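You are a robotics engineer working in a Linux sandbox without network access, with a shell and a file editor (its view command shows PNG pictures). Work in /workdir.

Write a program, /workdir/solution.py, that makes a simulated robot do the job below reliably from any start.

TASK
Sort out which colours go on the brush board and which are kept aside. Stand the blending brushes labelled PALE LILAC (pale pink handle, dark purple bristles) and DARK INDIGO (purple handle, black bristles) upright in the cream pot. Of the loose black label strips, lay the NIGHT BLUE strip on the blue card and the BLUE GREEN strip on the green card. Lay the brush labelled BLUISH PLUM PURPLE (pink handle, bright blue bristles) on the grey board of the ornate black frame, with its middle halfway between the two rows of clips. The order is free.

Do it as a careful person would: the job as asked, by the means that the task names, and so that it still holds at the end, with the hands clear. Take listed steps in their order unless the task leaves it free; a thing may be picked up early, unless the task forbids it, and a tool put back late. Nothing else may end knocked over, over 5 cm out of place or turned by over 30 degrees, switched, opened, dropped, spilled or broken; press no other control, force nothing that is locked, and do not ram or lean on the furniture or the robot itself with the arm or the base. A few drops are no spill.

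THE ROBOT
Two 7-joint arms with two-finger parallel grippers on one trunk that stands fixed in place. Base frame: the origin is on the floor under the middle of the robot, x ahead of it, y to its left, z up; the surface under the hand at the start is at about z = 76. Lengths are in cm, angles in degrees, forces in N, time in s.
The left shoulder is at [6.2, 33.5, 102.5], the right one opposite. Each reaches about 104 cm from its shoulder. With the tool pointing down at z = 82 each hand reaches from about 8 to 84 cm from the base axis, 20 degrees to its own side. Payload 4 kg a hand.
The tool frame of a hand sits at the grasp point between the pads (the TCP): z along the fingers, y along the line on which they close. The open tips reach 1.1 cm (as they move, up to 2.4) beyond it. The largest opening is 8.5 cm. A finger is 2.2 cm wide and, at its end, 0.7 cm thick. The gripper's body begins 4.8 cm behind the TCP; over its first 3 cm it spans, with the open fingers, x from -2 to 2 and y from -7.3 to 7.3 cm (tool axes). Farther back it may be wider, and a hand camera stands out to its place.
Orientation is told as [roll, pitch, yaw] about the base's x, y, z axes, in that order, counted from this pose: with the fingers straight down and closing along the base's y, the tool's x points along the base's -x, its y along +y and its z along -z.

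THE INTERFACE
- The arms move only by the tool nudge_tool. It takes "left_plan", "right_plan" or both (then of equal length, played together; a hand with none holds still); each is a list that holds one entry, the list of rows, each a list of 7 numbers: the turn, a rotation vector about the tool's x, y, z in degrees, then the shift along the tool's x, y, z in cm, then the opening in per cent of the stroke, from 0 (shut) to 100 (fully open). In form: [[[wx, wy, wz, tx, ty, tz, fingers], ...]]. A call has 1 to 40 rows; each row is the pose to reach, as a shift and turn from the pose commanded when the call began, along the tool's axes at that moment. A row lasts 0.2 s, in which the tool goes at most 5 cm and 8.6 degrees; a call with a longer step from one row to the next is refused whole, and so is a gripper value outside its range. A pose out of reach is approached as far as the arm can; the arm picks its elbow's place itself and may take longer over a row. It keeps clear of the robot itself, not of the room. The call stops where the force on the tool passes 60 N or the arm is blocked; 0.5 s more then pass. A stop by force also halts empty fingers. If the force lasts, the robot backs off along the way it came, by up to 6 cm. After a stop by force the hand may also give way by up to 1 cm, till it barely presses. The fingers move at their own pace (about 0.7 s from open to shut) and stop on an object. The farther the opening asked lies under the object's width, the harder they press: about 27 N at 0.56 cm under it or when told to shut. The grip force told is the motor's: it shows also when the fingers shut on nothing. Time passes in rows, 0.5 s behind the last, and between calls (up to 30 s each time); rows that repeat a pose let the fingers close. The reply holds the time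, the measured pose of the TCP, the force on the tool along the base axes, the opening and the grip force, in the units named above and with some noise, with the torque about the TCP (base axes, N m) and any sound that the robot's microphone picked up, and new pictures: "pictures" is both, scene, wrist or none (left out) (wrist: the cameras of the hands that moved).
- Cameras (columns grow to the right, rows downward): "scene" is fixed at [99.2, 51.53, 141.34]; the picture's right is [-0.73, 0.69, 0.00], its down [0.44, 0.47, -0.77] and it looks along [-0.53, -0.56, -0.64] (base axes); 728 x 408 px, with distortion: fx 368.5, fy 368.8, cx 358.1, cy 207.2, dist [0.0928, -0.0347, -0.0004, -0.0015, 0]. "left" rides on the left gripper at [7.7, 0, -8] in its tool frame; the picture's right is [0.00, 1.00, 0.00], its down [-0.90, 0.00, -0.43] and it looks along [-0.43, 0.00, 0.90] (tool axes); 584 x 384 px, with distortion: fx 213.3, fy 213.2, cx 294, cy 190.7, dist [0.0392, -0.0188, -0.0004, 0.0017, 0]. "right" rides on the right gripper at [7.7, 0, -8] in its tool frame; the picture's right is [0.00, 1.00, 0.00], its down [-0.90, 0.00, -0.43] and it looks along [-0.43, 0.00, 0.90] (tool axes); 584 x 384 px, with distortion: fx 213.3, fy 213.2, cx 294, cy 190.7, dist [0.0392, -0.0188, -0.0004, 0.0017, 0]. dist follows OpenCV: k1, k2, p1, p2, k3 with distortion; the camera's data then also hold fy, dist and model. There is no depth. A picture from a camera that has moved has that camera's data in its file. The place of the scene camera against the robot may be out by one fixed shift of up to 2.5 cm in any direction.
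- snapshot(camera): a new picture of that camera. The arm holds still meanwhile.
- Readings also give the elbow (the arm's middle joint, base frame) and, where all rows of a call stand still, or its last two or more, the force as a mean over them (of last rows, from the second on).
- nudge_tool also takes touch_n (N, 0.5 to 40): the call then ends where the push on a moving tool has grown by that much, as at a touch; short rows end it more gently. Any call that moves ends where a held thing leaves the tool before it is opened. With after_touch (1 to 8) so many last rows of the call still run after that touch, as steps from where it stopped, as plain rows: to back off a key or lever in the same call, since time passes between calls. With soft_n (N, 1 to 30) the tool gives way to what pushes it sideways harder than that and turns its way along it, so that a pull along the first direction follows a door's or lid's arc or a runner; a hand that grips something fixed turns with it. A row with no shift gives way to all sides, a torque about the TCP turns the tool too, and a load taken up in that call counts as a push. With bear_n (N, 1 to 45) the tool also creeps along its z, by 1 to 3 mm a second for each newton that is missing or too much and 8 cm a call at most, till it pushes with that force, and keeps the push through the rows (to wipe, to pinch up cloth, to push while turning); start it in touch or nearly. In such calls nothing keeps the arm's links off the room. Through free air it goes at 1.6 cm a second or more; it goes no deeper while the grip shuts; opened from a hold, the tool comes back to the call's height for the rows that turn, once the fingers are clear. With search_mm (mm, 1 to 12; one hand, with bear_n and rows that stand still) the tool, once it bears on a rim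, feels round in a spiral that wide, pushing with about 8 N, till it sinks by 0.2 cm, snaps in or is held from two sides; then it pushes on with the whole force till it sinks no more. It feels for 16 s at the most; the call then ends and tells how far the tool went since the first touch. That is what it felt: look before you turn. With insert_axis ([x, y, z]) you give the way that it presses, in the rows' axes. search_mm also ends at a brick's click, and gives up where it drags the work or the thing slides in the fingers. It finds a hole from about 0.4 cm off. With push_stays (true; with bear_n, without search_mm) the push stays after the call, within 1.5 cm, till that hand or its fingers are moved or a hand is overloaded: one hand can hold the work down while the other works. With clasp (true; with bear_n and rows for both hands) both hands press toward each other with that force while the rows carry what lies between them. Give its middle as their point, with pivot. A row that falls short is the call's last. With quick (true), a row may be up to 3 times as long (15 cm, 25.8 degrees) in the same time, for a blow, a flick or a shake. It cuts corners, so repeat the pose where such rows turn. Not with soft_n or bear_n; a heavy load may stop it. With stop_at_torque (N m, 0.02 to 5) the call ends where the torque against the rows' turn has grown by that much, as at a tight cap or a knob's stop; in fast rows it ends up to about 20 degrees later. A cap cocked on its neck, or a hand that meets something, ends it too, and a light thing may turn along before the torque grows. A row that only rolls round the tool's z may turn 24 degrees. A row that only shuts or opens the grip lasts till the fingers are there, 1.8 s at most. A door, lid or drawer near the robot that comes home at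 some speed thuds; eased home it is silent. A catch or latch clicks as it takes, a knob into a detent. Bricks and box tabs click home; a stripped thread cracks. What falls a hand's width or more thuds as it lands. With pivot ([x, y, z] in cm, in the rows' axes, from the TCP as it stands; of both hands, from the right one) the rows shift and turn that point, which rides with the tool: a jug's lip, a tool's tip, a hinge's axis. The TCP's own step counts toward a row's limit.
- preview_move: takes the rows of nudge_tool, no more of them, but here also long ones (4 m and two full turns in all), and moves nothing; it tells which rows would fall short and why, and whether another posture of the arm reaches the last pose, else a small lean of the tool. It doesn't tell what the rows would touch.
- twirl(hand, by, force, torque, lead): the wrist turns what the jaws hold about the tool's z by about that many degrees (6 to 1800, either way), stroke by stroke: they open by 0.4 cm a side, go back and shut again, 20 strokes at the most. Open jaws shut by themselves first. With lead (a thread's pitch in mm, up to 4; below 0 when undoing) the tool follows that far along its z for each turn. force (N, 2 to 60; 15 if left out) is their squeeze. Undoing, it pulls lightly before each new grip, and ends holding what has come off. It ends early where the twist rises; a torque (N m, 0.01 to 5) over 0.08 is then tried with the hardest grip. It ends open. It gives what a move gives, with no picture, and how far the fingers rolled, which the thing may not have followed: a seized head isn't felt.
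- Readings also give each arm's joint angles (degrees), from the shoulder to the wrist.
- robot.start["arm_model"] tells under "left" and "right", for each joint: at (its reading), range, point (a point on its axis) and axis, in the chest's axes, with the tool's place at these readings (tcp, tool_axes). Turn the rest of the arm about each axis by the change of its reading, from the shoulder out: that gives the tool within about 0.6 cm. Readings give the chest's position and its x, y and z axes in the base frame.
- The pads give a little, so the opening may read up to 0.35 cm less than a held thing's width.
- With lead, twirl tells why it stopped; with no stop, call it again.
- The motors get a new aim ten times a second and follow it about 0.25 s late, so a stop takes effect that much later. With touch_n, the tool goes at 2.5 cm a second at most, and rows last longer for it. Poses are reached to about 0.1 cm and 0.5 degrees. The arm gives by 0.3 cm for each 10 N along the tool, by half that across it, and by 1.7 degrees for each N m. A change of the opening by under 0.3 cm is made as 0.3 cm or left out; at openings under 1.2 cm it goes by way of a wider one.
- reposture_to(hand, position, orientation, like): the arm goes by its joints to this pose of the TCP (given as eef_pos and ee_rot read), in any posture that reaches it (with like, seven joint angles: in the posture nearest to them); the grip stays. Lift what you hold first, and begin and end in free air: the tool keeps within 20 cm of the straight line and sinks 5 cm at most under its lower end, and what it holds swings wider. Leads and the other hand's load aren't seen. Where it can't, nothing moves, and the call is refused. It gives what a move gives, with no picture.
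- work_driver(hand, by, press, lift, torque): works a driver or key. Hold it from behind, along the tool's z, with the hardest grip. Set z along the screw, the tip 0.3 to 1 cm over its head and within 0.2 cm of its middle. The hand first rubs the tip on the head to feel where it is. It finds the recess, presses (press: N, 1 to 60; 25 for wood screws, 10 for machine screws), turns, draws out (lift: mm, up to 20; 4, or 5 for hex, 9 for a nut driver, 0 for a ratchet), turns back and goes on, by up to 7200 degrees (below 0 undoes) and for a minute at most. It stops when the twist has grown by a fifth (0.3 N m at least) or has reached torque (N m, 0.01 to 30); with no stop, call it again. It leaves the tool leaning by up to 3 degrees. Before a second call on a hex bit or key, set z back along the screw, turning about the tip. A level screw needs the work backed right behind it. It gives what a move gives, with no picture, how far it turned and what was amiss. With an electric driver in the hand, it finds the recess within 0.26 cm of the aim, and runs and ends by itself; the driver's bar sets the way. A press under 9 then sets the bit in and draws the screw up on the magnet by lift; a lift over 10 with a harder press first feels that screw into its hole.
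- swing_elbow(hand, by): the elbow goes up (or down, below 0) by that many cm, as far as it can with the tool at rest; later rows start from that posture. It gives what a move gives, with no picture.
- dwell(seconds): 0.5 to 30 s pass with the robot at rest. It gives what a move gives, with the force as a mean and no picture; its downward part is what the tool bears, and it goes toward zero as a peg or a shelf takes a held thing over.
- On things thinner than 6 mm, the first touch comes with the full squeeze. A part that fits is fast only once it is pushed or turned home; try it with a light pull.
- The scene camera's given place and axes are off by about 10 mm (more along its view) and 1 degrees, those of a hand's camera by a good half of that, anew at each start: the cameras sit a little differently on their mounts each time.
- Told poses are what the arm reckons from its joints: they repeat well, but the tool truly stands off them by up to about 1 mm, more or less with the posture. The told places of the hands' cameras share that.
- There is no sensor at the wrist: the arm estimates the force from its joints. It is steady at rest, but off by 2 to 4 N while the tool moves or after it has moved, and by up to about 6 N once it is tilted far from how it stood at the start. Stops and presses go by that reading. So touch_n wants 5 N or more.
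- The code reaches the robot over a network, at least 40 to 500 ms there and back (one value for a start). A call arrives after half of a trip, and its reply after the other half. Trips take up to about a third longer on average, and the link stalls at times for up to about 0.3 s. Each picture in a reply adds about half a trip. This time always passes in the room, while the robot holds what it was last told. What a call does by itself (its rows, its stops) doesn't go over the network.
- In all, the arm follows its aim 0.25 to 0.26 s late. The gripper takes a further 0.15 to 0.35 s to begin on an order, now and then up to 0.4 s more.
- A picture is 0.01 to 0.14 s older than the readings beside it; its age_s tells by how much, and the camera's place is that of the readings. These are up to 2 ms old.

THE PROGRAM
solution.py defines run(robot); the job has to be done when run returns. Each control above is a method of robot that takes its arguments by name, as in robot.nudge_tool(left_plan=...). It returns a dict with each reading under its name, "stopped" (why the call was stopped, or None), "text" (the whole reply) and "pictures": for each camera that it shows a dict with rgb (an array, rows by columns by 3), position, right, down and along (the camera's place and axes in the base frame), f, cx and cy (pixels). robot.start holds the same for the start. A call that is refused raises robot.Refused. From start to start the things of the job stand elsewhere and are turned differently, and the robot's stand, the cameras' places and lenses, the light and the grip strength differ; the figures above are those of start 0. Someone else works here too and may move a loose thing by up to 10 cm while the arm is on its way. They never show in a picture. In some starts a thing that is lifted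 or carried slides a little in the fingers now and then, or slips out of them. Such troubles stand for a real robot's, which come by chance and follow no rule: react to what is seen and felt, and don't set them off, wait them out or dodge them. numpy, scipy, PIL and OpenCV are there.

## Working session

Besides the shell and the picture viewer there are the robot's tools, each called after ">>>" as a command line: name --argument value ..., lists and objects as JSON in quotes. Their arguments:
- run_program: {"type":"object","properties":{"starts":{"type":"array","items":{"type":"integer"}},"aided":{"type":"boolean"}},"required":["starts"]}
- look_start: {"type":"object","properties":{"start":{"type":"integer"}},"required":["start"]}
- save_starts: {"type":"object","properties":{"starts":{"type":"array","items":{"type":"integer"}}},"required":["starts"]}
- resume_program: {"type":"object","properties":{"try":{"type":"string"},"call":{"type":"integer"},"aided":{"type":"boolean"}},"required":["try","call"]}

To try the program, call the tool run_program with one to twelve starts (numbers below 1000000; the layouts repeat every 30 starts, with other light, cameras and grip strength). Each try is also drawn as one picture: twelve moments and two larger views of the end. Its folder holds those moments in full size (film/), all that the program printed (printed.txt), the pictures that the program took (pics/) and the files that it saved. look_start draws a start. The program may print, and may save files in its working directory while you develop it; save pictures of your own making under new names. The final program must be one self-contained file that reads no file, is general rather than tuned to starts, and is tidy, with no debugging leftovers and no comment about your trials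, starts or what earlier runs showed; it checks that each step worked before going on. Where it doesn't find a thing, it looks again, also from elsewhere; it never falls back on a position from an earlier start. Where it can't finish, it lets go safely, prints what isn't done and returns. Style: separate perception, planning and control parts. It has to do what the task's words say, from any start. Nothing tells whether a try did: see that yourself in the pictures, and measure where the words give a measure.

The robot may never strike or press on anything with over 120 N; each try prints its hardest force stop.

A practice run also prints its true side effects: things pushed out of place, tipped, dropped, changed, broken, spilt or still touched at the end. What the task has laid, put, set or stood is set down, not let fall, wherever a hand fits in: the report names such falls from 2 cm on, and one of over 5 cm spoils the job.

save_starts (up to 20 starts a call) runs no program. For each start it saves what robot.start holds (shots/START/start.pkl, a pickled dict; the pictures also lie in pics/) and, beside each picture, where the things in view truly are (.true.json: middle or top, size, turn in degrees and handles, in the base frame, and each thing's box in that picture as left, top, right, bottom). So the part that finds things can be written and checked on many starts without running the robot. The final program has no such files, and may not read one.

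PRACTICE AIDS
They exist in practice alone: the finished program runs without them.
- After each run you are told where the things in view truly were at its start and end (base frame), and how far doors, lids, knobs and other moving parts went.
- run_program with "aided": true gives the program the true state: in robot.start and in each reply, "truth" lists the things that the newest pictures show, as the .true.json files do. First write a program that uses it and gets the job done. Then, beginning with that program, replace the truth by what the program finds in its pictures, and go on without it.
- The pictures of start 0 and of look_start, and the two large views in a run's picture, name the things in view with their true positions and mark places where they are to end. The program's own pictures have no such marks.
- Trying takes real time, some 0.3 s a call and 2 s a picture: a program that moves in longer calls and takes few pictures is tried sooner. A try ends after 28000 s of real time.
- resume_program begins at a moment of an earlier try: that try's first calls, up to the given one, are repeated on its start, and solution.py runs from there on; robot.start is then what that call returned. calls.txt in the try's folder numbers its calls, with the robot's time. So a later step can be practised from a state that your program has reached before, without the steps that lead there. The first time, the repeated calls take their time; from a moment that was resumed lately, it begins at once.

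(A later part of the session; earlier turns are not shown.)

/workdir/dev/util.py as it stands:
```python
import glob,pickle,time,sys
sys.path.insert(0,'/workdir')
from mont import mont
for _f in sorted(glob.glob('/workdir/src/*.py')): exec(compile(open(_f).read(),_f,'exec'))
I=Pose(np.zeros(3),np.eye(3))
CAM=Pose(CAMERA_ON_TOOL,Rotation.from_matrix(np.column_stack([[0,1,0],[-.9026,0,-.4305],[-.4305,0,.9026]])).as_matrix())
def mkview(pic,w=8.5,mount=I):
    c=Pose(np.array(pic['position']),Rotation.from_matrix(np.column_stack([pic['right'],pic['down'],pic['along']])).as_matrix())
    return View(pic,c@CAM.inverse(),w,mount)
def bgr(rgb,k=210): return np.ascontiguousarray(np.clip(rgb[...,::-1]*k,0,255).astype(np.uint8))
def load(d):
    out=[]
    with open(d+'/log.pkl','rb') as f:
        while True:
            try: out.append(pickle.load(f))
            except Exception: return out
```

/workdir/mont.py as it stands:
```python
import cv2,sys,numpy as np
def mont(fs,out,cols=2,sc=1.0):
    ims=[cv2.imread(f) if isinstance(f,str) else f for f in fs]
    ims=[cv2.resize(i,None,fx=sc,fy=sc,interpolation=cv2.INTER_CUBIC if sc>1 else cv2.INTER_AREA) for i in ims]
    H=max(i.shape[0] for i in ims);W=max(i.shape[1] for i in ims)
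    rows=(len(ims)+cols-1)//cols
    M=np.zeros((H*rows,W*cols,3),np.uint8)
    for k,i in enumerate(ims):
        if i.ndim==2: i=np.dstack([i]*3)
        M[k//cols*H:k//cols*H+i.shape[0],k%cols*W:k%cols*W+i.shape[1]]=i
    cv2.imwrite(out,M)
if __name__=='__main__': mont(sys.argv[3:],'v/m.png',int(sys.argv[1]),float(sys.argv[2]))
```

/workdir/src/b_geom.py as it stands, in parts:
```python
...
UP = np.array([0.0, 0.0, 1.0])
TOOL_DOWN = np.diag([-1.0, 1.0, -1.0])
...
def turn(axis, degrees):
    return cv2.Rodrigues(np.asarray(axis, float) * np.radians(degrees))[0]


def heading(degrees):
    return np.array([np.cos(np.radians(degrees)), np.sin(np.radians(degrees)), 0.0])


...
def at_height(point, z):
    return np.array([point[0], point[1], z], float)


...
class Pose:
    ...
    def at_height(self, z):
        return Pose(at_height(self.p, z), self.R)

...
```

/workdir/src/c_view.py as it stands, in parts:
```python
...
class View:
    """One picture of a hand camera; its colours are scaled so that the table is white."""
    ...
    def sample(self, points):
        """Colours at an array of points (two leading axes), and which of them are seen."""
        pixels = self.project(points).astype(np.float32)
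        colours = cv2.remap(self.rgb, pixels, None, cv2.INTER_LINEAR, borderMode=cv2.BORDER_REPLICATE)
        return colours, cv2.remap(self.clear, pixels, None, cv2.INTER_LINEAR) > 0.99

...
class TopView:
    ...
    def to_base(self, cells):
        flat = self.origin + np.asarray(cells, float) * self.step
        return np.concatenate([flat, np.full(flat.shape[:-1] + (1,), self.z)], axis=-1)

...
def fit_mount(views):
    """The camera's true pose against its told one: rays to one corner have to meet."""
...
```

>>> run_program --starts '[3,4,6,7,9]' --aided true

```text
start 3: the program crashed; ended at 74 s after 39 calls; force stops 0; side effects: none; picture: runs/012_start3/film.png
truly, at the start (base frame, cm): blending brush middle [62.5, 2.1, 77.2], turned 9.0 degrees; brush pot middle [31.2, 25.0, 81.0], turned -176.0 degrees; blending brush middle [62.2, -12.9, 77.2], turned 4.0 degrees; label strip middle [65.8, -28.6, 76.1], its own corners [[66.3, -25.3, 76.3], [64.5, -31.6, 76.3], [65.3, -31.9, 76.3], [67.1, -25.6, 76.3]], 100% lying open; blank card middle [35.2, -4.6, 76.0], turned 99.0 degrees; label strip middle [61.2, -25.6, 76.1], its own corners [[59.1, -22.5, 76.1], [62.5, -29.2, 76.1], [63.3, -28.7, 76.1], [59.9, -22.1, 76.1]], 100% lying open; blank card middle [29.1, -29.9, 76.0], turned 140.0 degrees; blending brush middle [62.6, -7.3, 77.2], turned 1.0 degrees; board middle top [79.5, 24.0, 76.9], turned -90.0 degrees; label strip middle [49.2, -23.7, 76.0], its own corners [[49.5, -20.0, 76.1], [48.0, -27.2, 76.1], [48.9, -27.4, 76.1], [50.4, -20.2, 76.1]], 100% lying open; label strip middle [52.4, -25.2, 76.1], its own corners [[51.5, -21.8, 76.2], [52.4, -28.7, 76.2], [53.3, -28.6, 76.2], [52.4, -21.7, 76.2]], 100%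 lying open; label strip middle [55.2, -24.1, 76.1], its own corners [[55.3, -20.6, 76.2], [54.2, -27.5, 76.3], [55.1, -27.6, 76.3], [56.2, -20.7, 76.2]], 100% lying open; label strip middle [51.0, -10.0, 76.0], its own corners [[49.7, -6.5, 76.1], [51.5, -13.8, 76.1], [52.3, -13.5, 76.1], [50.5, -6.3, 76.1]], 100% lying open; loose clip tongue middle [55.7, -36.7, 77.1], turned to -0.0 degrees (shut 0.0, open 28.0); loose clip tongue middle [53.0, -39.8, 77.1], turned to -0.0 degrees (shut 0.0, open 28.0); adhesive clip middle [55.7, -36.8, 76.5], turned -78.0 degrees
truly, at the end (base frame, cm): blending brush middle [62.5, 2.1, 77.2], turned 9.0 degrees; brush pot middle [31.2, 25.0, 81.0], turned -176.0 degrees; blending brush middle [62.2, -12.9, 77.2], turned 4.0 degrees; label strip middle [65.8, -28.6, 76.1], its own corners [[66.3, -25.3, 76.3], [64.5, -31.6, 76.3], [65.3, -31.9, 76.3], [67.1, -25.6, 76.3]], 100% lying open; blank card middle [35.2, -4.6, 76.0], turned 99.0 degrees; label strip middle [61.2, -25.6, 76.1], its own corners [[59.1, -22.5, 76.1], [62.5, -29.2, 76.1], [63.3, -28.7, 76.1], [59.9, -22.1, 76.1]], 100% lying open; blank card middle [29.1, -29.9, 76.0], turned 140.0 degrees; blending brush middle [62.6, -7.3, 77.2], turned 1.0 degrees; board middle top [79.5, 24.0, 76.9], turned -90.0 degrees; label strip middle [51.0, -10.0, 76.0], its own corners [[49.7, -6.5, 76.1], [51.5, -13.8, 76.1], [52.3, -13.5, 76.1], [50.5, -6.3, 76.1]], 100% lying open; blending brush middle [62.9, -10.3, 77.2], turned 5.0 degrees; blending brush middle [62.8, -4.4, 77.2], turned -1.0 degrees; blending brush middle [63.7, -1.0, 77.2], turned -5.0 degrees; blending brush middle [64.4, -15.3, 77.2], turned 7.0 degrees; label strip middle [49.2, -23.7, 76.0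], its own corners [[49.5, -20.0, 76.1], [48.0, -27.2, 76.1], [48.9, -27.4, 76.1], [50.4, -20.2, 76.1]], 100% lying open; label strip middle [55.2, -24.1, 76.1], its own corners [[55.3, -20.6, 76.2], [54.2, -27.5, 76.3], [55.1, -27.6, 76.3], [56.2, -20.7, 76.2]], 100% lying open
truly, parts that move: loose clip tongue turns from 0 (shut) to 28 (open) degrees: -0 at the start, -0 to -0 on the way, -0 at the end; loose clip tongue turns from 0 (shut) to 28 (open) degrees: -0 at the start, -0 to -0 on the way, -0 at the end; third lower clip tongue turns from 0 (shut) to 28 (open) degrees: -0 at the start, -0 to -0 on the way, -0 at the end; fourth lower clip tongue turns from 0 (shut) to 28 (open) degrees: -0 at the start, -0 to -0 on the way, -0 at the end; fifth lower clip tongue turns from 0 (shut) to 28 (open) degrees: -0 at the start, -0 to -0 on the way, -0 at the end; second lower clip tongue turns from 0 (shut) to 28 (open) degrees: -0 at the start, -0 to -0 on the way, -0 at the end; sixth lower clip tongue turns from 0 (shut) to 28 (open) degrees: -0 at the start, -0 to -0 on the way, -0 at the end
Traceback (most recent call last):
  File "solution.py", line 557, in run
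    _run(_Log(robot))
    ~~~~^^^^^^^^^^^^^
  File "solution.py", line 524, in run
    look(h,t['centre'],13)
    ~~~~^^^^^^^^^^^^^^^^^^
  File "solution.py", line 510, in look
    def look(h,p,d): h.travel(plan_look(h,np.array(p),d)); return snap(h.side)
                     ~~~~~~~~^^^^^^^^^^^^^^^^^^^^^^^^^^^^
  File "solution.py", line 486, in travel
    self.reposture(over)
    ~~~~~~~~~~~~~~^^^^^^
  File "solution.py", line 466, in reposture
    raise Trouble(f"the {self.side} arm has no posture for a pose")
<run_path>.Trouble: the right arm has no posture for a pose

start 4: the program crashed; ended at 76 s after 44 calls; force stops 0; side effects: none; picture: runs/012_start4/film.png
truly, at the start (base frame, cm): blending brush middle [62.5, -2.9, 77.2], turned 9.0 degrees; brush pot middle [27.7, 25.8, 81.0], turned -179.0 degrees; blending brush middle [62.2, -17.9, 77.2], turned 4.0 degrees; label strip middle [65.8, -33.6, 76.1], its own corners [[66.3, -30.3, 76.3], [64.5, -36.6, 76.3], [65.3, -36.9, 76.3], [67.1, -30.6, 76.3]], 100% lying open; blank card middle [37.4, 4.6, 76.0], turned -126.0 degrees; label strip middle [61.2, -30.6, 76.1], its own corners [[59.1, -27.5, 76.1], [62.5, -34.2, 76.1], [63.3, -33.7, 76.1], [59.9, -27.1, 76.1]], 100% lying open; blank card middle [37.5, -22.9, 76.0], turned 131.0 degrees; blending brush middle [62.6, -12.3, 77.2], turned 1.0 degrees; board middle top [79.5, 19.0, 76.9], turned -90.0 degrees; label strip middle [49.2, -28.7, 76.0], its own corners [[49.5, -25.0, 76.1], [48.0, -32.2, 76.1], [48.9, -32.4, 76.1], [50.4, -25.2, 76.1]], 100% lying open; label strip middle [51.0, -15.0, 76.0], its own corners [[49.7, -11.5, 76.1], [51.5, -18.8, 76.1], [52.3, -18.5, 76.1], [50.5, -11.3, 76.1]], 100% lying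 open; label strip middle [52.4, -30.2, 76.1], its own corners [[51.5, -26.8, 76.2], [52.4, -33.7, 76.2], [53.3, -33.6, 76.2], [52.4, -26.7, 76.2]], 100% lying open; label strip middle [55.2, -29.1, 76.1], its own corners [[55.3, -25.6, 76.2], [54.2, -32.5, 76.3], [55.1, -32.6, 76.3], [56.2, -25.7, 76.2]], 100% lying open; blending brush middle [62.9, -15.3, 77.2], turned 5.0 degrees; loose clip tongue middle [55.7, -41.7, 77.1], turned to -0.0 degrees (shut 0.0, open 28.0); blending brush middle [64.4, -20.3, 77.2], turned 7.0 degrees
truly, at the end (base frame, cm): blending brush middle [62.5, -2.9, 77.2], turned 9.0 degrees; brush pot middle [27.7, 25.8, 81.0], turned -179.0 degrees; blending brush middle [62.2, -17.9, 77.2], turned 4.0 degrees; label strip middle [65.8, -33.6, 76.1], its own corners [[66.3, -30.3, 76.3], [64.5, -36.6, 76.3], [65.3, -36.9, 76.3], [67.1, -30.6, 76.3]], 100% lying open; blank card middle [37.4, 4.6, 76.0], turned -126.0 degrees; label strip middle [61.2, -30.6, 76.1], its own corners [[59.1, -27.5, 76.1], [62.5, -34.2, 76.1], [63.3, -33.7, 76.1], [59.9, -27.1, 76.1]], 100% lying open; blank card middle [37.5, -22.9, 76.0], turned 131.0 degrees; blending brush middle [62.6, -12.3, 77.2], turned 1.0 degrees; board middle top [79.5, 19.0, 76.9], turned -90.0 degrees; label strip middle [55.2, -29.1, 76.1], its own corners [[55.3, -25.6, 76.2], [54.2, -32.5, 76.3], [55.1, -32.6, 76.3], [56.2, -25.7, 76.2]], 100% lying open; blending brush middle [64.4, -20.3, 77.2], turned 7.0 degrees; label strip middle [52.4, -30.2, 76.1], its own corners [[51.5, -26.8, 76.2], [52.4, -33.7, 76.2], [53.3, -33.6, 76.2], [52.4, -26.7, 76.2]], 100% lying open; label strip middle [49.2, -28.7, 76.0], its own corners [[49.5, -25.0, 76.1], [48.0, -32.2, 76.1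], [48.9, -32.4, 76.1], [50.4, -25.2, 76.1]], 100% lying open; blending brush middle [62.9, -15.3, 77.2], turned 5.0 degrees; adhesive clip middle [56.2, -45.1, 76.5], turned 5.0 degrees; label strip middle [51.0, -15.0, 76.0], its own corners [[49.7, -11.5, 76.1], [51.5, -18.8, 76.1], [52.3, -18.5, 76.1], [50.5, -11.3, 76.1]], 100% lying open
truly, parts that move: loose clip tongue turns from 0 (shut) to 28 (open) degrees: -0 at the start, -0 to -0 on the way, -0 at the end; sixth lower clip tongue turns from 0 (shut) to 28 (open) degrees: -0 at the start, -0 to -0 on the way, -0 at the end; fifth lower clip tongue turns from 0 (shut) to 28 (open) degrees: -0 at the start, -0 to -0 on the way, -0 at the end; fourth lower clip tongue turns from 0 (shut) to 28 (open) degrees: -0 at the start, -0 to -0 on the way, -0 at the end; loose clip tongue turns from 0 (shut) to 28 (open) degrees: -0 at the start, -0 to -0 on the way, -0 at the end; loose clip tongue turns from 0 (shut) to 28 (open) degrees: -0 at the start, -0 to -0 on the way, -0 at the end; second lower clip tongue turns from 0 (shut) to 28 (open) degrees: -0 at the start, -0 to -0 on the way, -0 at the end; third lower clip tongue turns from 0 (shut) to 28 (open) degrees: -0 at the start, -0 to -0 on the way, -0 at the end
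Traceback (most recent call last):
  File "solution.py", line 557, in run
    _run(_Log(robot))
    ~~~~^^^^^^^^^^^^^
  File "solution.py", line 524, in run
    look(h,t['centre'],13)
    ~~~~^^^^^^^^^^^^^^^^^^
  File "solution.py", line 510, in look
    def look(h,p,d): h.travel(plan_look(h,np.array(p),d)); return snap(h.side)
                     ~~~~~~~~^^^^^^^^^^^^^^^^^^^^^^^^^^^^
  File "solution.py", line 478, in travel
    up, over = (self.model.overhead(pose, TRAVEL_Z) for pose in (self.aim, goal))
    ^^^^^^^^
  File "solution.py", line 478, in <genexpr>
    up, over = (self.model.overhead(pose, TRAVEL_Z) for pose in (self.aim, goal))
                ~~~~~~~~~~~~~~~~~~~^^^^^^^^^^^^^^^^
  File "solution.py", line 341, in overhead
    lifted = pose.at_height(max(z, pose.p[2]))
             ^^^^^^^^^^^^^^
AttributeError: 'NoneType' object has no attribute 'at_height'

start 6: the program crashed; ended at 59 s after 38 calls; force stops 0; side effects: none; picture: runs/012_start6/film.png
truly, at the start (base frame, cm): blending brush middle [62.5, 7.1, 77.2], turned 9.0 degrees; brush pot middle [38.6, 24.5, 81.0], turned -41.0 degrees; blending brush middle [62.2, -7.9, 77.2], turned 4.0 degrees; label strip middle [65.8, -23.6, 76.1], its own corners [[66.3, -20.3, 76.3], [64.5, -26.6, 76.3], [65.3, -26.9, 76.3], [67.1, -20.6, 76.3]], 100% lying open; blank card middle [26.8, -0.6, 76.0], turned -159.0 degrees; label strip middle [61.2, -20.6, 76.1], its own corners [[59.1, -17.5, 76.1], [62.5, -24.2, 76.1], [63.3, -23.7, 76.1], [59.9, -17.1, 76.1]], 100% lying open; blank card middle [43.6, -39.4, 76.0], turned -3.0 degrees; blending brush middle [62.6, -2.3, 77.2], turned 1.0 degrees; board middle top [79.5, 29.0, 76.9], turned -90.0 degrees; label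 strip middle [49.2, -18.7, 76.0], its own corners [[49.5, -15.0, 76.1], [48.0, -22.2, 76.1], [48.9, -22.4, 76.1], [50.4, -15.2, 76.1]], 100% lying open; label strip middle [52.4, -20.2, 76.1], its own corners [[51.5, -16.8, 76.2], [52.4, -23.7, 76.2], [53.3, -23.6, 76.2], [52.4, -16.7, 76.2]], 100% lying open; label strip middle [55.2, -19.1, 76.1], its own corners [[55.3, -15.6, 76.2], [54.2, -22.5, 76.3], [55.1, -22.6, 76.3], [56.2, -15.7, 76.2]], 100% lying open; label strip middle [51.0, -5.0, 76.0], its own corners [[49.7, -1.5, 76.1], [51.5, -8.8, 76.1], [52.3, -8.5, 76.1], [50.5, -1.3, 76.1]], 100% lying open; loose clip tongue middle [55.7, -31.7, 77.1], turned to -0.0 degrees (shut 0.0, open 28.0); loose clip tongue middle [53.0, -34.8, 77.1], turned to -0.0 degrees (shut 0.0, open 28.0); adhesive clip middle [55.7, -31.8, 76.5], turned -78.0 degrees
truly, at the end (base frame, cm): blending brush middle [62.5, 7.1, 77.2], turned 9.0 degrees; brush pot middle [38.6, 24.5, 81.0], turned -41.0 degrees; blending brush middle [62.2, -7.9, 77.2], turned 4.0 degrees; label strip middle [65.8, -23.6, 76.1], its own corners [[66.3, -20.3, 76.3], [64.5, -26.6, 76.3], [65.3, -26.9, 76.3], [67.1, -20.6, 76.3]], 100% lying open; blank card middle [26.8, -0.6, 76.0], turned -159.0 degrees; label strip middle [61.2, -20.6, 76.1], its own corners [[59.1, -17.5, 76.1], [62.5, -24.2, 76.1], [63.3, -23.7, 76.1], [59.9, -17.1, 76.1]], 100% lying open; blank card middle [43.6, -39.4, 76.0], turned -3.0 degrees; blending brush middle [62.6, -2.3, 77.2], turned 1.0 degrees; board middle top [79.5, 29.0, 76.9], turned -90.0 degrees; label strip middle [51.0, -5.0, 76.0], its own corners [[49.7, -1.5, 76.1], [51.5, -8.8, 76.1], [52.3, -8.5, 76.1], [50.5, -1.3, 76.1]], 100% lying open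; blending brush middle [62.9, -5.3, 77.2], turned 5.0 degrees; label strip middle [49.2, -18.7, 76.0], its own corners [[49.5, -15.0, 76.1], [48.0, -22.2, 76.1], [48.9, -22.4, 76.1], [50.4, -15.2, 76.1]], 100% lying open; label strip middle [55.2, -19.1, 76.1], its own corners [[55.3, -15.6, 76.2], [54.2, -22.5, 76.3], [55.1, -22.6, 76.3], [56.2, -15.7, 76.2]], 100% lying open; blending brush middle [64.4, -10.3, 77.2], turned 7.0 degrees; label strip middle [52.4, -20.2, 76.1], its own corners [[51.5, -16.8, 76.2], [52.4, -23.7, 76.2], [53.3, -23.6, 76.2], [52.4, -16.7, 76.2]], 100% lying open; blending brush middle [62.8, 0.6, 77.2], turned -1.0 degrees
truly, parts that move: loose clip tongue turns from 0 (shut) to 28 (open) degrees: -0 at the start, -0 to -0 on the way, -0 at the end; loose clip tongue turns from 0 (shut) to 28 (open) degrees: -0 at the start, -0 to -0 on the way, -0 at the end; second lower clip tongue turns from 0 (shut) to 28 (open) degrees: -0 at the start, -0 to -0 on the way, -0 at the end; first lower clip tongue turns from 0 (shut) to 28 (open) degrees: -0 at the start, -0 to -0 on the way, -0 at the end; fifth lower clip tongue turns from 0 (shut) to 28 (open) degrees: -0 at the start, -0 to -0 on the way, -0 at the end; sixth lower clip tongue turns from 0 (shut) to 28 (open) degrees: -0 at the start, -0 to -0 on the way, -0 at the end; fourth lower clip tongue turns from 0 (shut) to 28 (open) degrees: -0 at the start, -0 to -0 on the way, -0 at the end; third lower clip tongue turns from 0 (shut) to 28 (open) degrees: -0 at the start, -0 to -0 on the way, -0 at the end
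Traceback (most recent call last):
  File "solution.py", line 557, in run
    _run(_Log(robot))
    ~~~~^^^^^^^^^^^^^
  File "solution.py", line 524, in run
    look(h,t['centre'],13)
    ~~~~^^^^^^^^^^^^^^^^^^
  File "solution.py", line 510, in look
    def look(h,p,d): h.travel(plan_look(h,np.array(p),d)); return snap(h.side)
                     ~~~~~~~~^^^^^^^^^^^^^^^^^^^^^^^^^^^^
  File "solution.py", line 486, in travel
    self.reposture(over)
    ~~~~~~~~~~~~~~^^^^^^
  File "solution.py", line 466, in reposture
    raise Trouble(f"the {self.side} arm has no posture for a pose")
<run_path>.Trouble: the right arm has no posture for a pose

start 7: the program crashed; ended at 65 s after 43 calls; force stops 0; side effects: none; picture: runs/012_start7/film.png
truly, at the start (base frame, cm): blending brush middle [62.5, 12.1, 77.2], turned 9.0 degrees; brush pot middle [38.2, 19.9, 81.0], turned 159.0 degrees; blending brush middle [62.2, -2.9, 77.2], turned 4.0 degrees; label strip middle [65.8, -18.6, 76.1], its own corners [[66.3, -15.3, 76.3], [64.5, -21.6, 76.3], [65.3, -21.9, 76.3], [67.1, -15.6, 76.3]], 100% lying open; blank card middle [36.9, -2.0, 76.0], turned -97.0 degrees; label strip middle [61.2, -15.6, 76.1], its own corners [[59.1, -12.5, 76.1], [62.5, -19.1, 76.1], [63.3, -18.7, 76.1], [59.9, -12.1, 76.1]], 100% lying open; blank card middle [39.5, -28.9, 76.0], turned 83.0 degrees; blending brush middle [62.6, 2.7, 77.2], turned 1.0 degrees; board middle top [79.5, 34.0, 76.9], turned -90.0 degrees; label strip middle [49.2, -13.7, 76.0], its own corners [[49.5, -10.0, 76.1], [48.0, -17.2, 76.1], [48.9, -17.4, 76.1], [50.4, -10.2, 76.1]], 100% lying open; label strip middle [52.4, -15.2, 76.1], its own corners [[51.5, -11.8, 76.2], [52.4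, -18.7, 76.2], [53.3, -18.6, 76.2], [52.4, -11.7, 76.2]], 100% lying open; loose clip tongue middle [53.0, -29.8, 77.1], turned to -0.0 degrees (shut 0.0, open 28.0); loose clip tongue middle [55.7, -26.7, 77.1], turned to -0.0 degrees (shut 0.0, open 28.0); label strip middle [55.2, -14.1, 76.1], its own corners [[55.3, -10.6, 76.2], [54.2, -17.5, 76.3], [55.1, -17.6, 76.3], [56.2, -10.7, 76.2]], 100% lying open; adhesive clip middle [53.1, -29.8, 76.5], turned -10.0 degrees; adhesive clip middle [55.7, -26.8, 76.5], turned -78.0 degrees
truly, at the end (base frame, cm): blending brush middle [62.5, 12.1, 77.2], turned 9.0 degrees; brush pot middle [38.2, 19.9, 81.0], turned 159.0 degrees; blending brush middle [62.2, -2.9, 77.2], turned 4.0 degrees; label strip middle [65.8, -18.6, 76.1], its own corners [[66.3, -15.3, 76.3], [64.5, -21.6, 76.3], [65.3, -21.9, 76.3], [67.1, -15.6, 76.3]], 100% lying open; blank card middle [36.9, -2.0, 76.0], turned -97.0 degrees; label strip middle [61.2, -15.6, 76.1], its own corners [[59.1, -12.5, 76.1], [62.5, -19.1, 76.1], [63.3, -18.7, 76.1], [59.9, -12.1, 76.1]], 100% lying open; blank card middle [39.5, -28.9, 76.0], turned 83.0 degrees; blending brush middle [62.6, 2.7, 77.2], turned 1.0 degrees; board middle top [79.5, 34.0, 76.9], turned -90.0 degrees; label strip middle [55.2, -14.1, 76.1], its own corners [[55.3, -10.6, 76.2], [54.2, -17.5, 76.3], [55.1, -17.6, 76.3], [56.2, -10.7, 76.2]], 100% lying open; label strip middle [52.4, -15.2, 76.1], its own corners [[51.5, -11.8, 76.2], [52.4, -18.7, 76.2], [53.3, -18.6, 76.2], [52.4, -11.7, 76.2]], 100% lying open; label strip middle [49.2, -13.7, 76.0], its own corners [[49.5, -10.0, 76.1], [48.0, -17.2, 76.1], [48.9, -17.4, 76.1], [50.4, -10.2, 76.1]], 100% lying open; blending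 brush middle [64.4, -5.3, 77.2], turned 7.0 degrees; loose clip tongue middle [55.7, -26.7, 77.1], turned to -0.0 degrees (shut 0.0, open 28.0); adhesive clip middle [55.7, -26.8, 76.5], turned -78.0 degrees; blending brush middle [62.9, -0.3, 77.2], turned 5.0 degrees
truly, parts that move: loose clip tongue turns from 0 (shut) to 28 (open) degrees: -0 at the start, -0 to -0 on the way, -0 at the end; loose clip tongue turns from 0 (shut) to 28 (open) degrees: -0 at the start, -0 to -0 on the way, -0 at the end; sixth lower clip tongue turns from 0 (shut) to 28 (open) degrees: -0 at the start, -0 to -0 on the way, -0 at the end; fourth lower clip tongue turns from 0 (shut) to 28 (open) degrees: -0 at the start, -0 to -0 on the way, -0 at the end; fifth lower clip tongue turns from 0 (shut) to 28 (open) degrees: -0 at the start, -0 to -0 on the way, -0 at the end; fifth upper clip tongue turns from 0 (shut) to 28 (open) degrees: -0 at the start, -0 to -0 on the way, -0 at the end; third lower clip tongue turns from 0 (shut) to 28 (open) degrees: -0 at the start, -0 to -0 on the way, -0 at the end; loose clip tongue turns from 0 (shut) to 28 (open) degrees: -0 at the start, -0 to -0 on the way, -0 at the end
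Traceback (most recent call last):
  File "solution.py", line 557, in run
    _run(_Log(robot))
    ~~~~^^^^^^^^^^^^^
  File "solution.py", line 524, in run
    look(h,t['centre'],13)
    ~~~~^^^^^^^^^^^^^^^^^^
  File "solution.py", line 510, in look
    def look(h,p,d): h.travel(plan_look(h,np.array(p),d)); return snap(h.side)
                     ~~~~~~~~^^^^^^^^^^^^^^^^^^^^^^^^^^^^
  File "solution.py", line 478, in travel
    up, over = (self.model.overhead(pose, TRAVEL_Z) for pose in (self.aim, goal))
    ^^^^^^^^
  File "solution.py", line 478, in <genexpr>
    up, over = (self.model.overhead(pose, TRAVEL_Z) for pose in (self.aim, goal))
                ~~~~~~~~~~~~~~~~~~~^^^^^^^^^^^^^^^^
  File "solution.py", line 341, in overhead
    lifted = pose.at_height(max(z, pose.p[2]))
             ^^^^^^^^^^^^^^
AttributeError: 'NoneType' object has no attribute 'at_height'

start 9: the program crashed; ended at 90 s after 44 calls; force stops 0; side effects: none; picture: runs/012_start9/film.png
truly, at the start (base frame, cm): blending brush middle [62.5, -2.9, 77.2], turned 9.0 degrees; brush pot middle [32.8, 23.5, 81.0], turned -115.0 degrees; blending brush middle [62.2, -17.9, 77.2], turned 4.0 degrees; label strip middle [65.8, -33.6, 76.1], its own corners [[66.3, -30.3, 76.3], [64.5, -36.6, 76.3], [65.3, -36.9, 76.3], [67.1, -30.6, 76.3]], 100% lying open; blank card middle [29.3, -12.7, 76.0], turned -126.0 degrees; label strip middle [61.2, -30.6, 76.1], its own corners [[59.1, -27.5, 76.1], [62.5, -34.2, 76.1], [63.3, -33.7, 76.1], [59.9, -27.1, 76.1]], 100% lying open; blank card middle [38.1, -35.1, 76.0], turned -36.0 degrees; blending brush middle [62.6, -12.3, 77.2], turned 1.0 degrees; board middle top [79.5, 19.0, 76.9], turned -90.0 degrees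; label strip middle [49.2, -28.7, 76.0], its own corners [[49.5, -25.0, 76.1], [48.0, -32.2, 76.1], [48.9, -32.4, 76.1], [50.4, -25.2, 76.1]], 100% lying open; label strip middle [52.4, -30.2, 76.1], its own corners [[51.5, -26.8, 76.2], [52.4, -33.7, 76.2], [53.3, -33.6, 76.2], [52.4, -26.7, 76.2]], 100% lying open; label strip middle [55.2, -29.1, 76.1], its own corners [[55.3, -25.6, 76.2], [54.2, -32.5, 76.3], [55.1, -32.6, 76.3], [56.2, -25.7, 76.2]], 100% lying open; label strip middle [51.0, -15.0, 76.0], its own corners [[49.7, -11.5, 76.1], [51.5, -18.8, 76.1], [52.3, -18.5, 76.1], [50.5, -11.3, 76.1]], 100% lying open; loose clip tongue middle [55.7, -41.7, 77.1], turned to -0.0 degrees (shut 0.0, open 28.0)
truly, at the end (base frame, cm): blending brush middle [62.5, -2.9, 77.2], turned 9.0 degrees; brush pot middle [32.8, 23.5, 81.0], turned -115.0 degrees; blending brush middle [62.2, -17.9, 77.2], turned 4.0 degrees; label strip middle [65.8, -33.6, 76.1], its own corners [[66.3, -30.3, 76.3], [64.5, -36.6, 76.3], [65.3, -36.9, 76.3], [67.1, -30.6, 76.3]], 100% lying open; blank card middle [29.3, -12.7, 76.0], turned -126.0 degrees; label strip middle [61.2, -30.6, 76.1], its own corners [[59.1, -27.5, 76.1], [62.5, -34.2, 76.1], [63.3, -33.7, 76.1], [59.9, -27.1, 76.1]], 100% lying open; blank card middle [38.1, -35.1, 76.0], turned -36.0 degrees; blending brush middle [62.6, -12.3, 77.2], turned 1.0 degrees; board middle top [79.5, 19.0, 76.9], turned -90.0 degrees; label strip middle [55.2, -29.1, 76.1], its own corners [[55.3, -25.6, 76.2], [54.2, -32.5, 76.3], [55.1, -32.6, 76.3], [56.2, -25.7, 76.2]], 100% lying open; blending brush middle [64.4, -20.3, 77.2], turned 7.0 degrees; label strip middle [52.4, -30.2, 76.1], its own corners [[51.5, -26.8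, 76.2], [52.4, -33.7, 76.2], [53.3, -33.6, 76.2], [52.4, -26.7, 76.2]], 100% lying open; label strip middle [49.2, -28.7, 76.0], its own corners [[49.5, -25.0, 76.1], [48.0, -32.2, 76.1], [48.9, -32.4, 76.1], [50.4, -25.2, 76.1]], 100% lying open; blending brush middle [62.9, -15.3, 77.2], turned 5.0 degrees; clip tray middle [54.5, -45.0, 76.8], turned -90.0 degrees; label strip middle [51.0, -15.0, 76.0], its own corners [[49.7, -11.5, 76.1], [51.5, -18.8, 76.1], [52.3, -18.5, 76.1], [50.5, -11.3, 76.1]], 100% lying open
truly, parts that move: loose clip tongue turns from 0 (shut) to 28 (open) degrees: -0 at the start, -0 to -0 on the way, -0 at the end; second lower clip tongue turns from 0 (shut) to 28 (open) degrees: -0 at the start, -0 to -0 on the way, -0 at the end; third lower clip tongue turns from 0 (shut) to 28 (open) degrees: -0 at the start, -0 to -0 on the way, -0 at the end; first lower clip tongue turns from 0 (shut) to 28 (open) degrees: -0 at the start, -0 to -0 on the way, -0 at the end; fourth lower clip tongue turns from 0 (shut) to 28 (open) degrees: -0 at the start, -0 to -0 on the way, -0 at the end; fifth lower clip tongue turns from 0 (shut) to 28 (open) degrees: -0 at the start, -0 to -0 on the way, -0 at the end; sixth lower clip tongue turns from 0 (shut) to 28 (open) degrees: -0 at the start, -0 to -0 on the way, -0 at the end; next key slides from 0 (shut) to 3 (open) mm: -0 at the start, -0 to -0 on the way, -0 at the end
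Traceback (most recent call last):
  File "solution.py", line 557, in run
    _run(_Log(robot))
    ~~~~^^^^^^^^^^^^^
  File "solution.py", line 524, in run
    look(h,t['centre'],13)
    ~~~~^^^^^^^^^^^^^^^^^^
  File "solution.py", line 510, in look
    def look(h,p,d): h.travel(plan_look(h,np.array(p),d)); return snap(h.side)
                     ~~~~~~~~^^^^^^^^^^^^^^^^^^^^^^^^^^^^
  File "solution.py", line 478, in travel
    up, over = (self.model.overhead(pose, TRAVEL_Z) for pose in (self.aim, goal))
    ^^^^^^^^
  File "solution.py", line 478, in <genexpr>
    up, over = (self.model.overhead(pose, TRAVEL_Z) for pose in (self.aim, goal))
                ~~~~~~~~~~~~~~~~~~~^^^^^^^^^^^^^^^^
  File "solution.py", line 341, in overhead
    lifted = pose.at_height(max(z, pose.p[2]))
             ^^^^^^^^^^^^^^
AttributeError: 'NoneType' object has no attribute 'at_height'
```

```bash
cd /workdir; cat >> dev/util.py <<'E'
def views_of(run):
    """[(side, view, truth)] of a logged run, with fitted mounts (cached)."""
    import os
    L=load(run); rd=dict(L[0][2]); raw=[]
    for n,kw,r in L:
        if n not in('snapshot','preview_move'): rd.update(r)
        for s in('left','right'):
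            if s in r.get('pictures',{}):
                rot=Rotation.from_euler("xyz",rd[s+"_ee_rot"],degrees=True).as_matrix()@TOOL_DOWN
                raw.append((s,r['pictures'][s],Pose(np.array(rd[s+'_eef_pos']),rot),rd[s+'_gripper_width'],r.get('truth',[])))
    f=run+'/mounts.pkl'
    if os.path.exists(f): M={s:Pose(*m) for s,m in pickle.load(open(f,'rb')).items()}
    else:
        M={s:fit_mount([View(p,t,w,I) for k,p,t,w,_ in raw if k==s][:5])[0] for s in('left','right')}
        pickle.dump({s:(m.p,m.R) for s,m in M.items()},open(f,'wb'))
    return [(s,View(p,t,w,M[s]),T) for s,p,t,w,T in raw],L[0][2].get('truth',[])
E
cat > dev/t3.py <<'E'
exec(open('dev/util.py').read())
ims=[]
for k in (3,4,6,7,9):
    V,T=views_of(f'runs/012_start{k}')
    print(k,len(V))
    ims+=[bgr(V[i][1].rgb)[:260,60:524] for i in (6,7,8,-1)]
mont(ims,'v/m.png',4,1.0)
E
python3 dev/t3.py
```

```text
3 13
4 15
6 13
7 15
9 15
```

View /workdir/v/m.png

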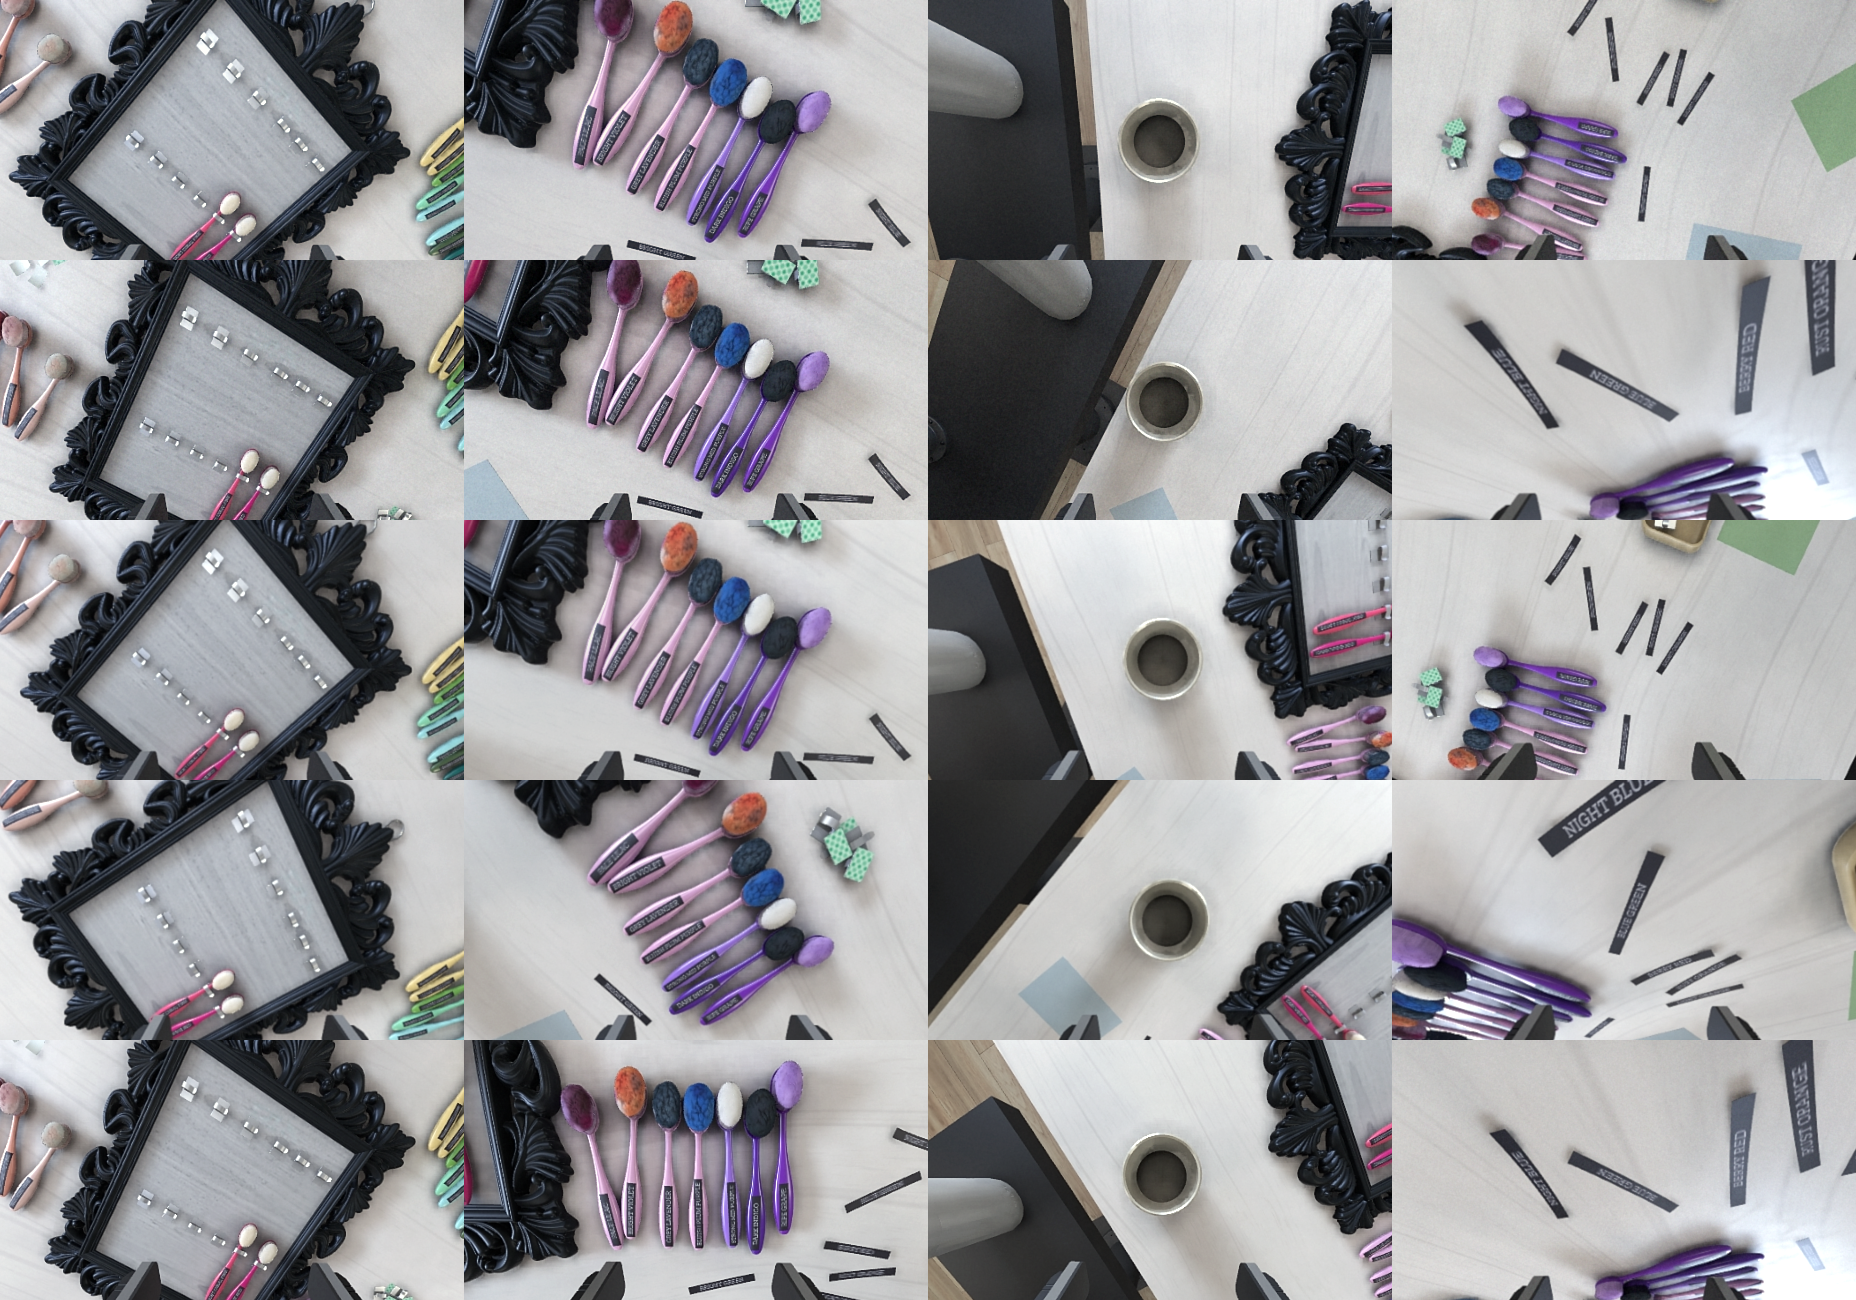

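```bash
cd /workdir; cat > dev/t3.py <<'E'
exec(open('dev/util.py').read())
B=dict(lilac=(62.5,-2.9,9),violet=(63.7,-6,-5),lav=(62.8,-9.4,-1),plum=(62.6,-12.3,1),strong=(62.9,-15.3,5),indigo=(62.2,-17.9,4),grape=(64.4,-20.3,7))
acc={}
def add(k,v,P):
    c,s=v.sample(np.array(P)[None])
    if s.all(): acc.setdefault(k,[]).append(cv2.cvtColor(np.median(c,axis=1)[None],cv2.COLOR_RGB2HSV)[0,0])
for k in (3,4,6,7,9):
    V,T=views_of(f'runs/012_start{k}')
    off=np.array(T[0]['centre'])-[62.5,-2.9,77.2]
    for s,v,_ in V:
        for n,(x,y,a) in B.items():
            F=Pose(np.array([x,y,76])+off-7.45*heading(a),turn(UP,a))
            add(n+' handle',v,F.to_base([[u,0,.7] for u in np.arange(7.6,10,.3)]+[[u,w,.7] for u in (2.5,3.3,4) for w in(-.7,.7)]))
            add(n+' head',v,F.to_base([[13.05+u,w,2] for u in np.arange(-1,1.1,.3) for w in(-.5,0,.5)]))
        for n,i in(('blue',4),('green',6)): add(n,v,[np.array(T[i]['centre'])+[u,w,0] for u in(-2,0,2) for w in(-2,0,2)])
        add('board',v,[np.array(T[8]['top'])+[u,w,0] for u in(-2,0,2) for w in(-2,0,2)])
        for r in (1.5,3.5,4.3): add(f'pot{r}',v,[at_height(T[1]['centre'],86)+r*heading(a) for a in range(0,360,20)])
for k in sorted(acc,key=lambda k:k.split()[-1]):
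    a=np.array(acc[k]); print(k,len(a),*[np.round(np.percentile(a[:,i],[0,10,50,90,100]).astype(float),2 if i else 0) for i in range(3)])
E
python3 dev/t3.py
```

```text
blue 28 [199. 199. 202. 204. 206.] [0.1  0.11 0.14 0.15 0.15] [0.72 0.78 0.86 0.97 1.01]
board 25 [208. 211. 216. 220. 225.] [0.03 0.05 0.06 0.08 0.08] [0.77 0.85 0.88 0.95 0.99]
green 23 [107. 109. 110. 113. 115.] [0.2  0.2  0.21 0.22 0.22] [0.72 0.75 0.78 0.84 0.86]
lilac handle 35 [292. 302. 308. 317. 326.] [0.06 0.14 0.18 0.22 0.25] [0.73 0.79 0.94 1.08 1.11]
violet handle 34 [291. 303. 310. 319. 326.] [0.05 0.15 0.19 0.22 0.23] [0.66 0.76 0.95 1.05 1.11]
lav handle 33 [294. 300. 305. 312. 315.] [0.07 0.15 0.19 0.22 0.23] [0.72 0.78 0.97 1.07 1.09]
plum handle 33 [293. 300. 306. 311. 315.] [0.1  0.15 0.2  0.23 0.23] [0.7  0.77 0.98 1.06 1.1 ]
strong handle 36 [257. 258. 261. 264. 269.] [0.14 0.23 0.39 0.45 0.47] [0.58 0.7  0.96 1.04 1.09]
indigo handle 37 [254. 257. 260. 262. 264.] [0.17 0.32 0.54 0.63 0.69] [0.58 0.6  0.72 0.78 0.87]
grape handle 41 [257. 267. 270. 275. 302.] [0.06 0.33 0.54 0.65 0.68] [0.55 0.63 0.73 0.8  0.9 ]
lilac head 35 [303. 311. 322. 327. 330.] [0.34 0.38 0.43 0.49 0.52] [0.29 0.34 0.36 0.39 0.44]
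violet head 39 [ 9. 11. 12. 13. 13.] [0.44 0.52 0.56 0.58 0.59] [0.6  0.75 0.82 0.87 0.91]
lav head 37 [209. 211. 212. 215. 223.] [0.24 0.33 0.36 0.39 0.53] [0.29 0.33 0.37 0.4  0.42]
plum head 37 [215. 216. 217. 218. 219.] [0.67 0.69 0.72 0.74 0.75] [0.53 0.62 0.67 0.71 0.73]
strong head 40 [ 14.  38. 127. 215. 298.] [0.   0.01 0.01 0.04 0.07] [0.73 0.91 1.03 1.05 1.08]
indigo head 42 [208. 210. 213. 217. 220.] [0.2  0.23 0.26 0.28 0.31] [0.19 0.22 0.26 0.27 0.29]
grape head 41 [261. 264. 266. 269. 273.] [0.3  0.34 0.36 0.37 0.38] [0.77 0.84 0.93 0.96 1.  ]
pot1.5 22 [36. 39. 46. 49. 62.] [0.08 0.1  0.13 0.16 0.17] [0.21 0.24 0.29 0.56 0.58]
pot3.5 20 [36. 43. 46. 49. 51.] [0.11 0.11 0.13 0.15 0.16] [0.41 0.47 0.52 0.58 0.63]
pot4.3 18 [43. 50. 54. 62. 64.] [0.04 0.04 0.06 0.09 0.1 ] [0.72 0.8  0.88 0.93 1.05]
```

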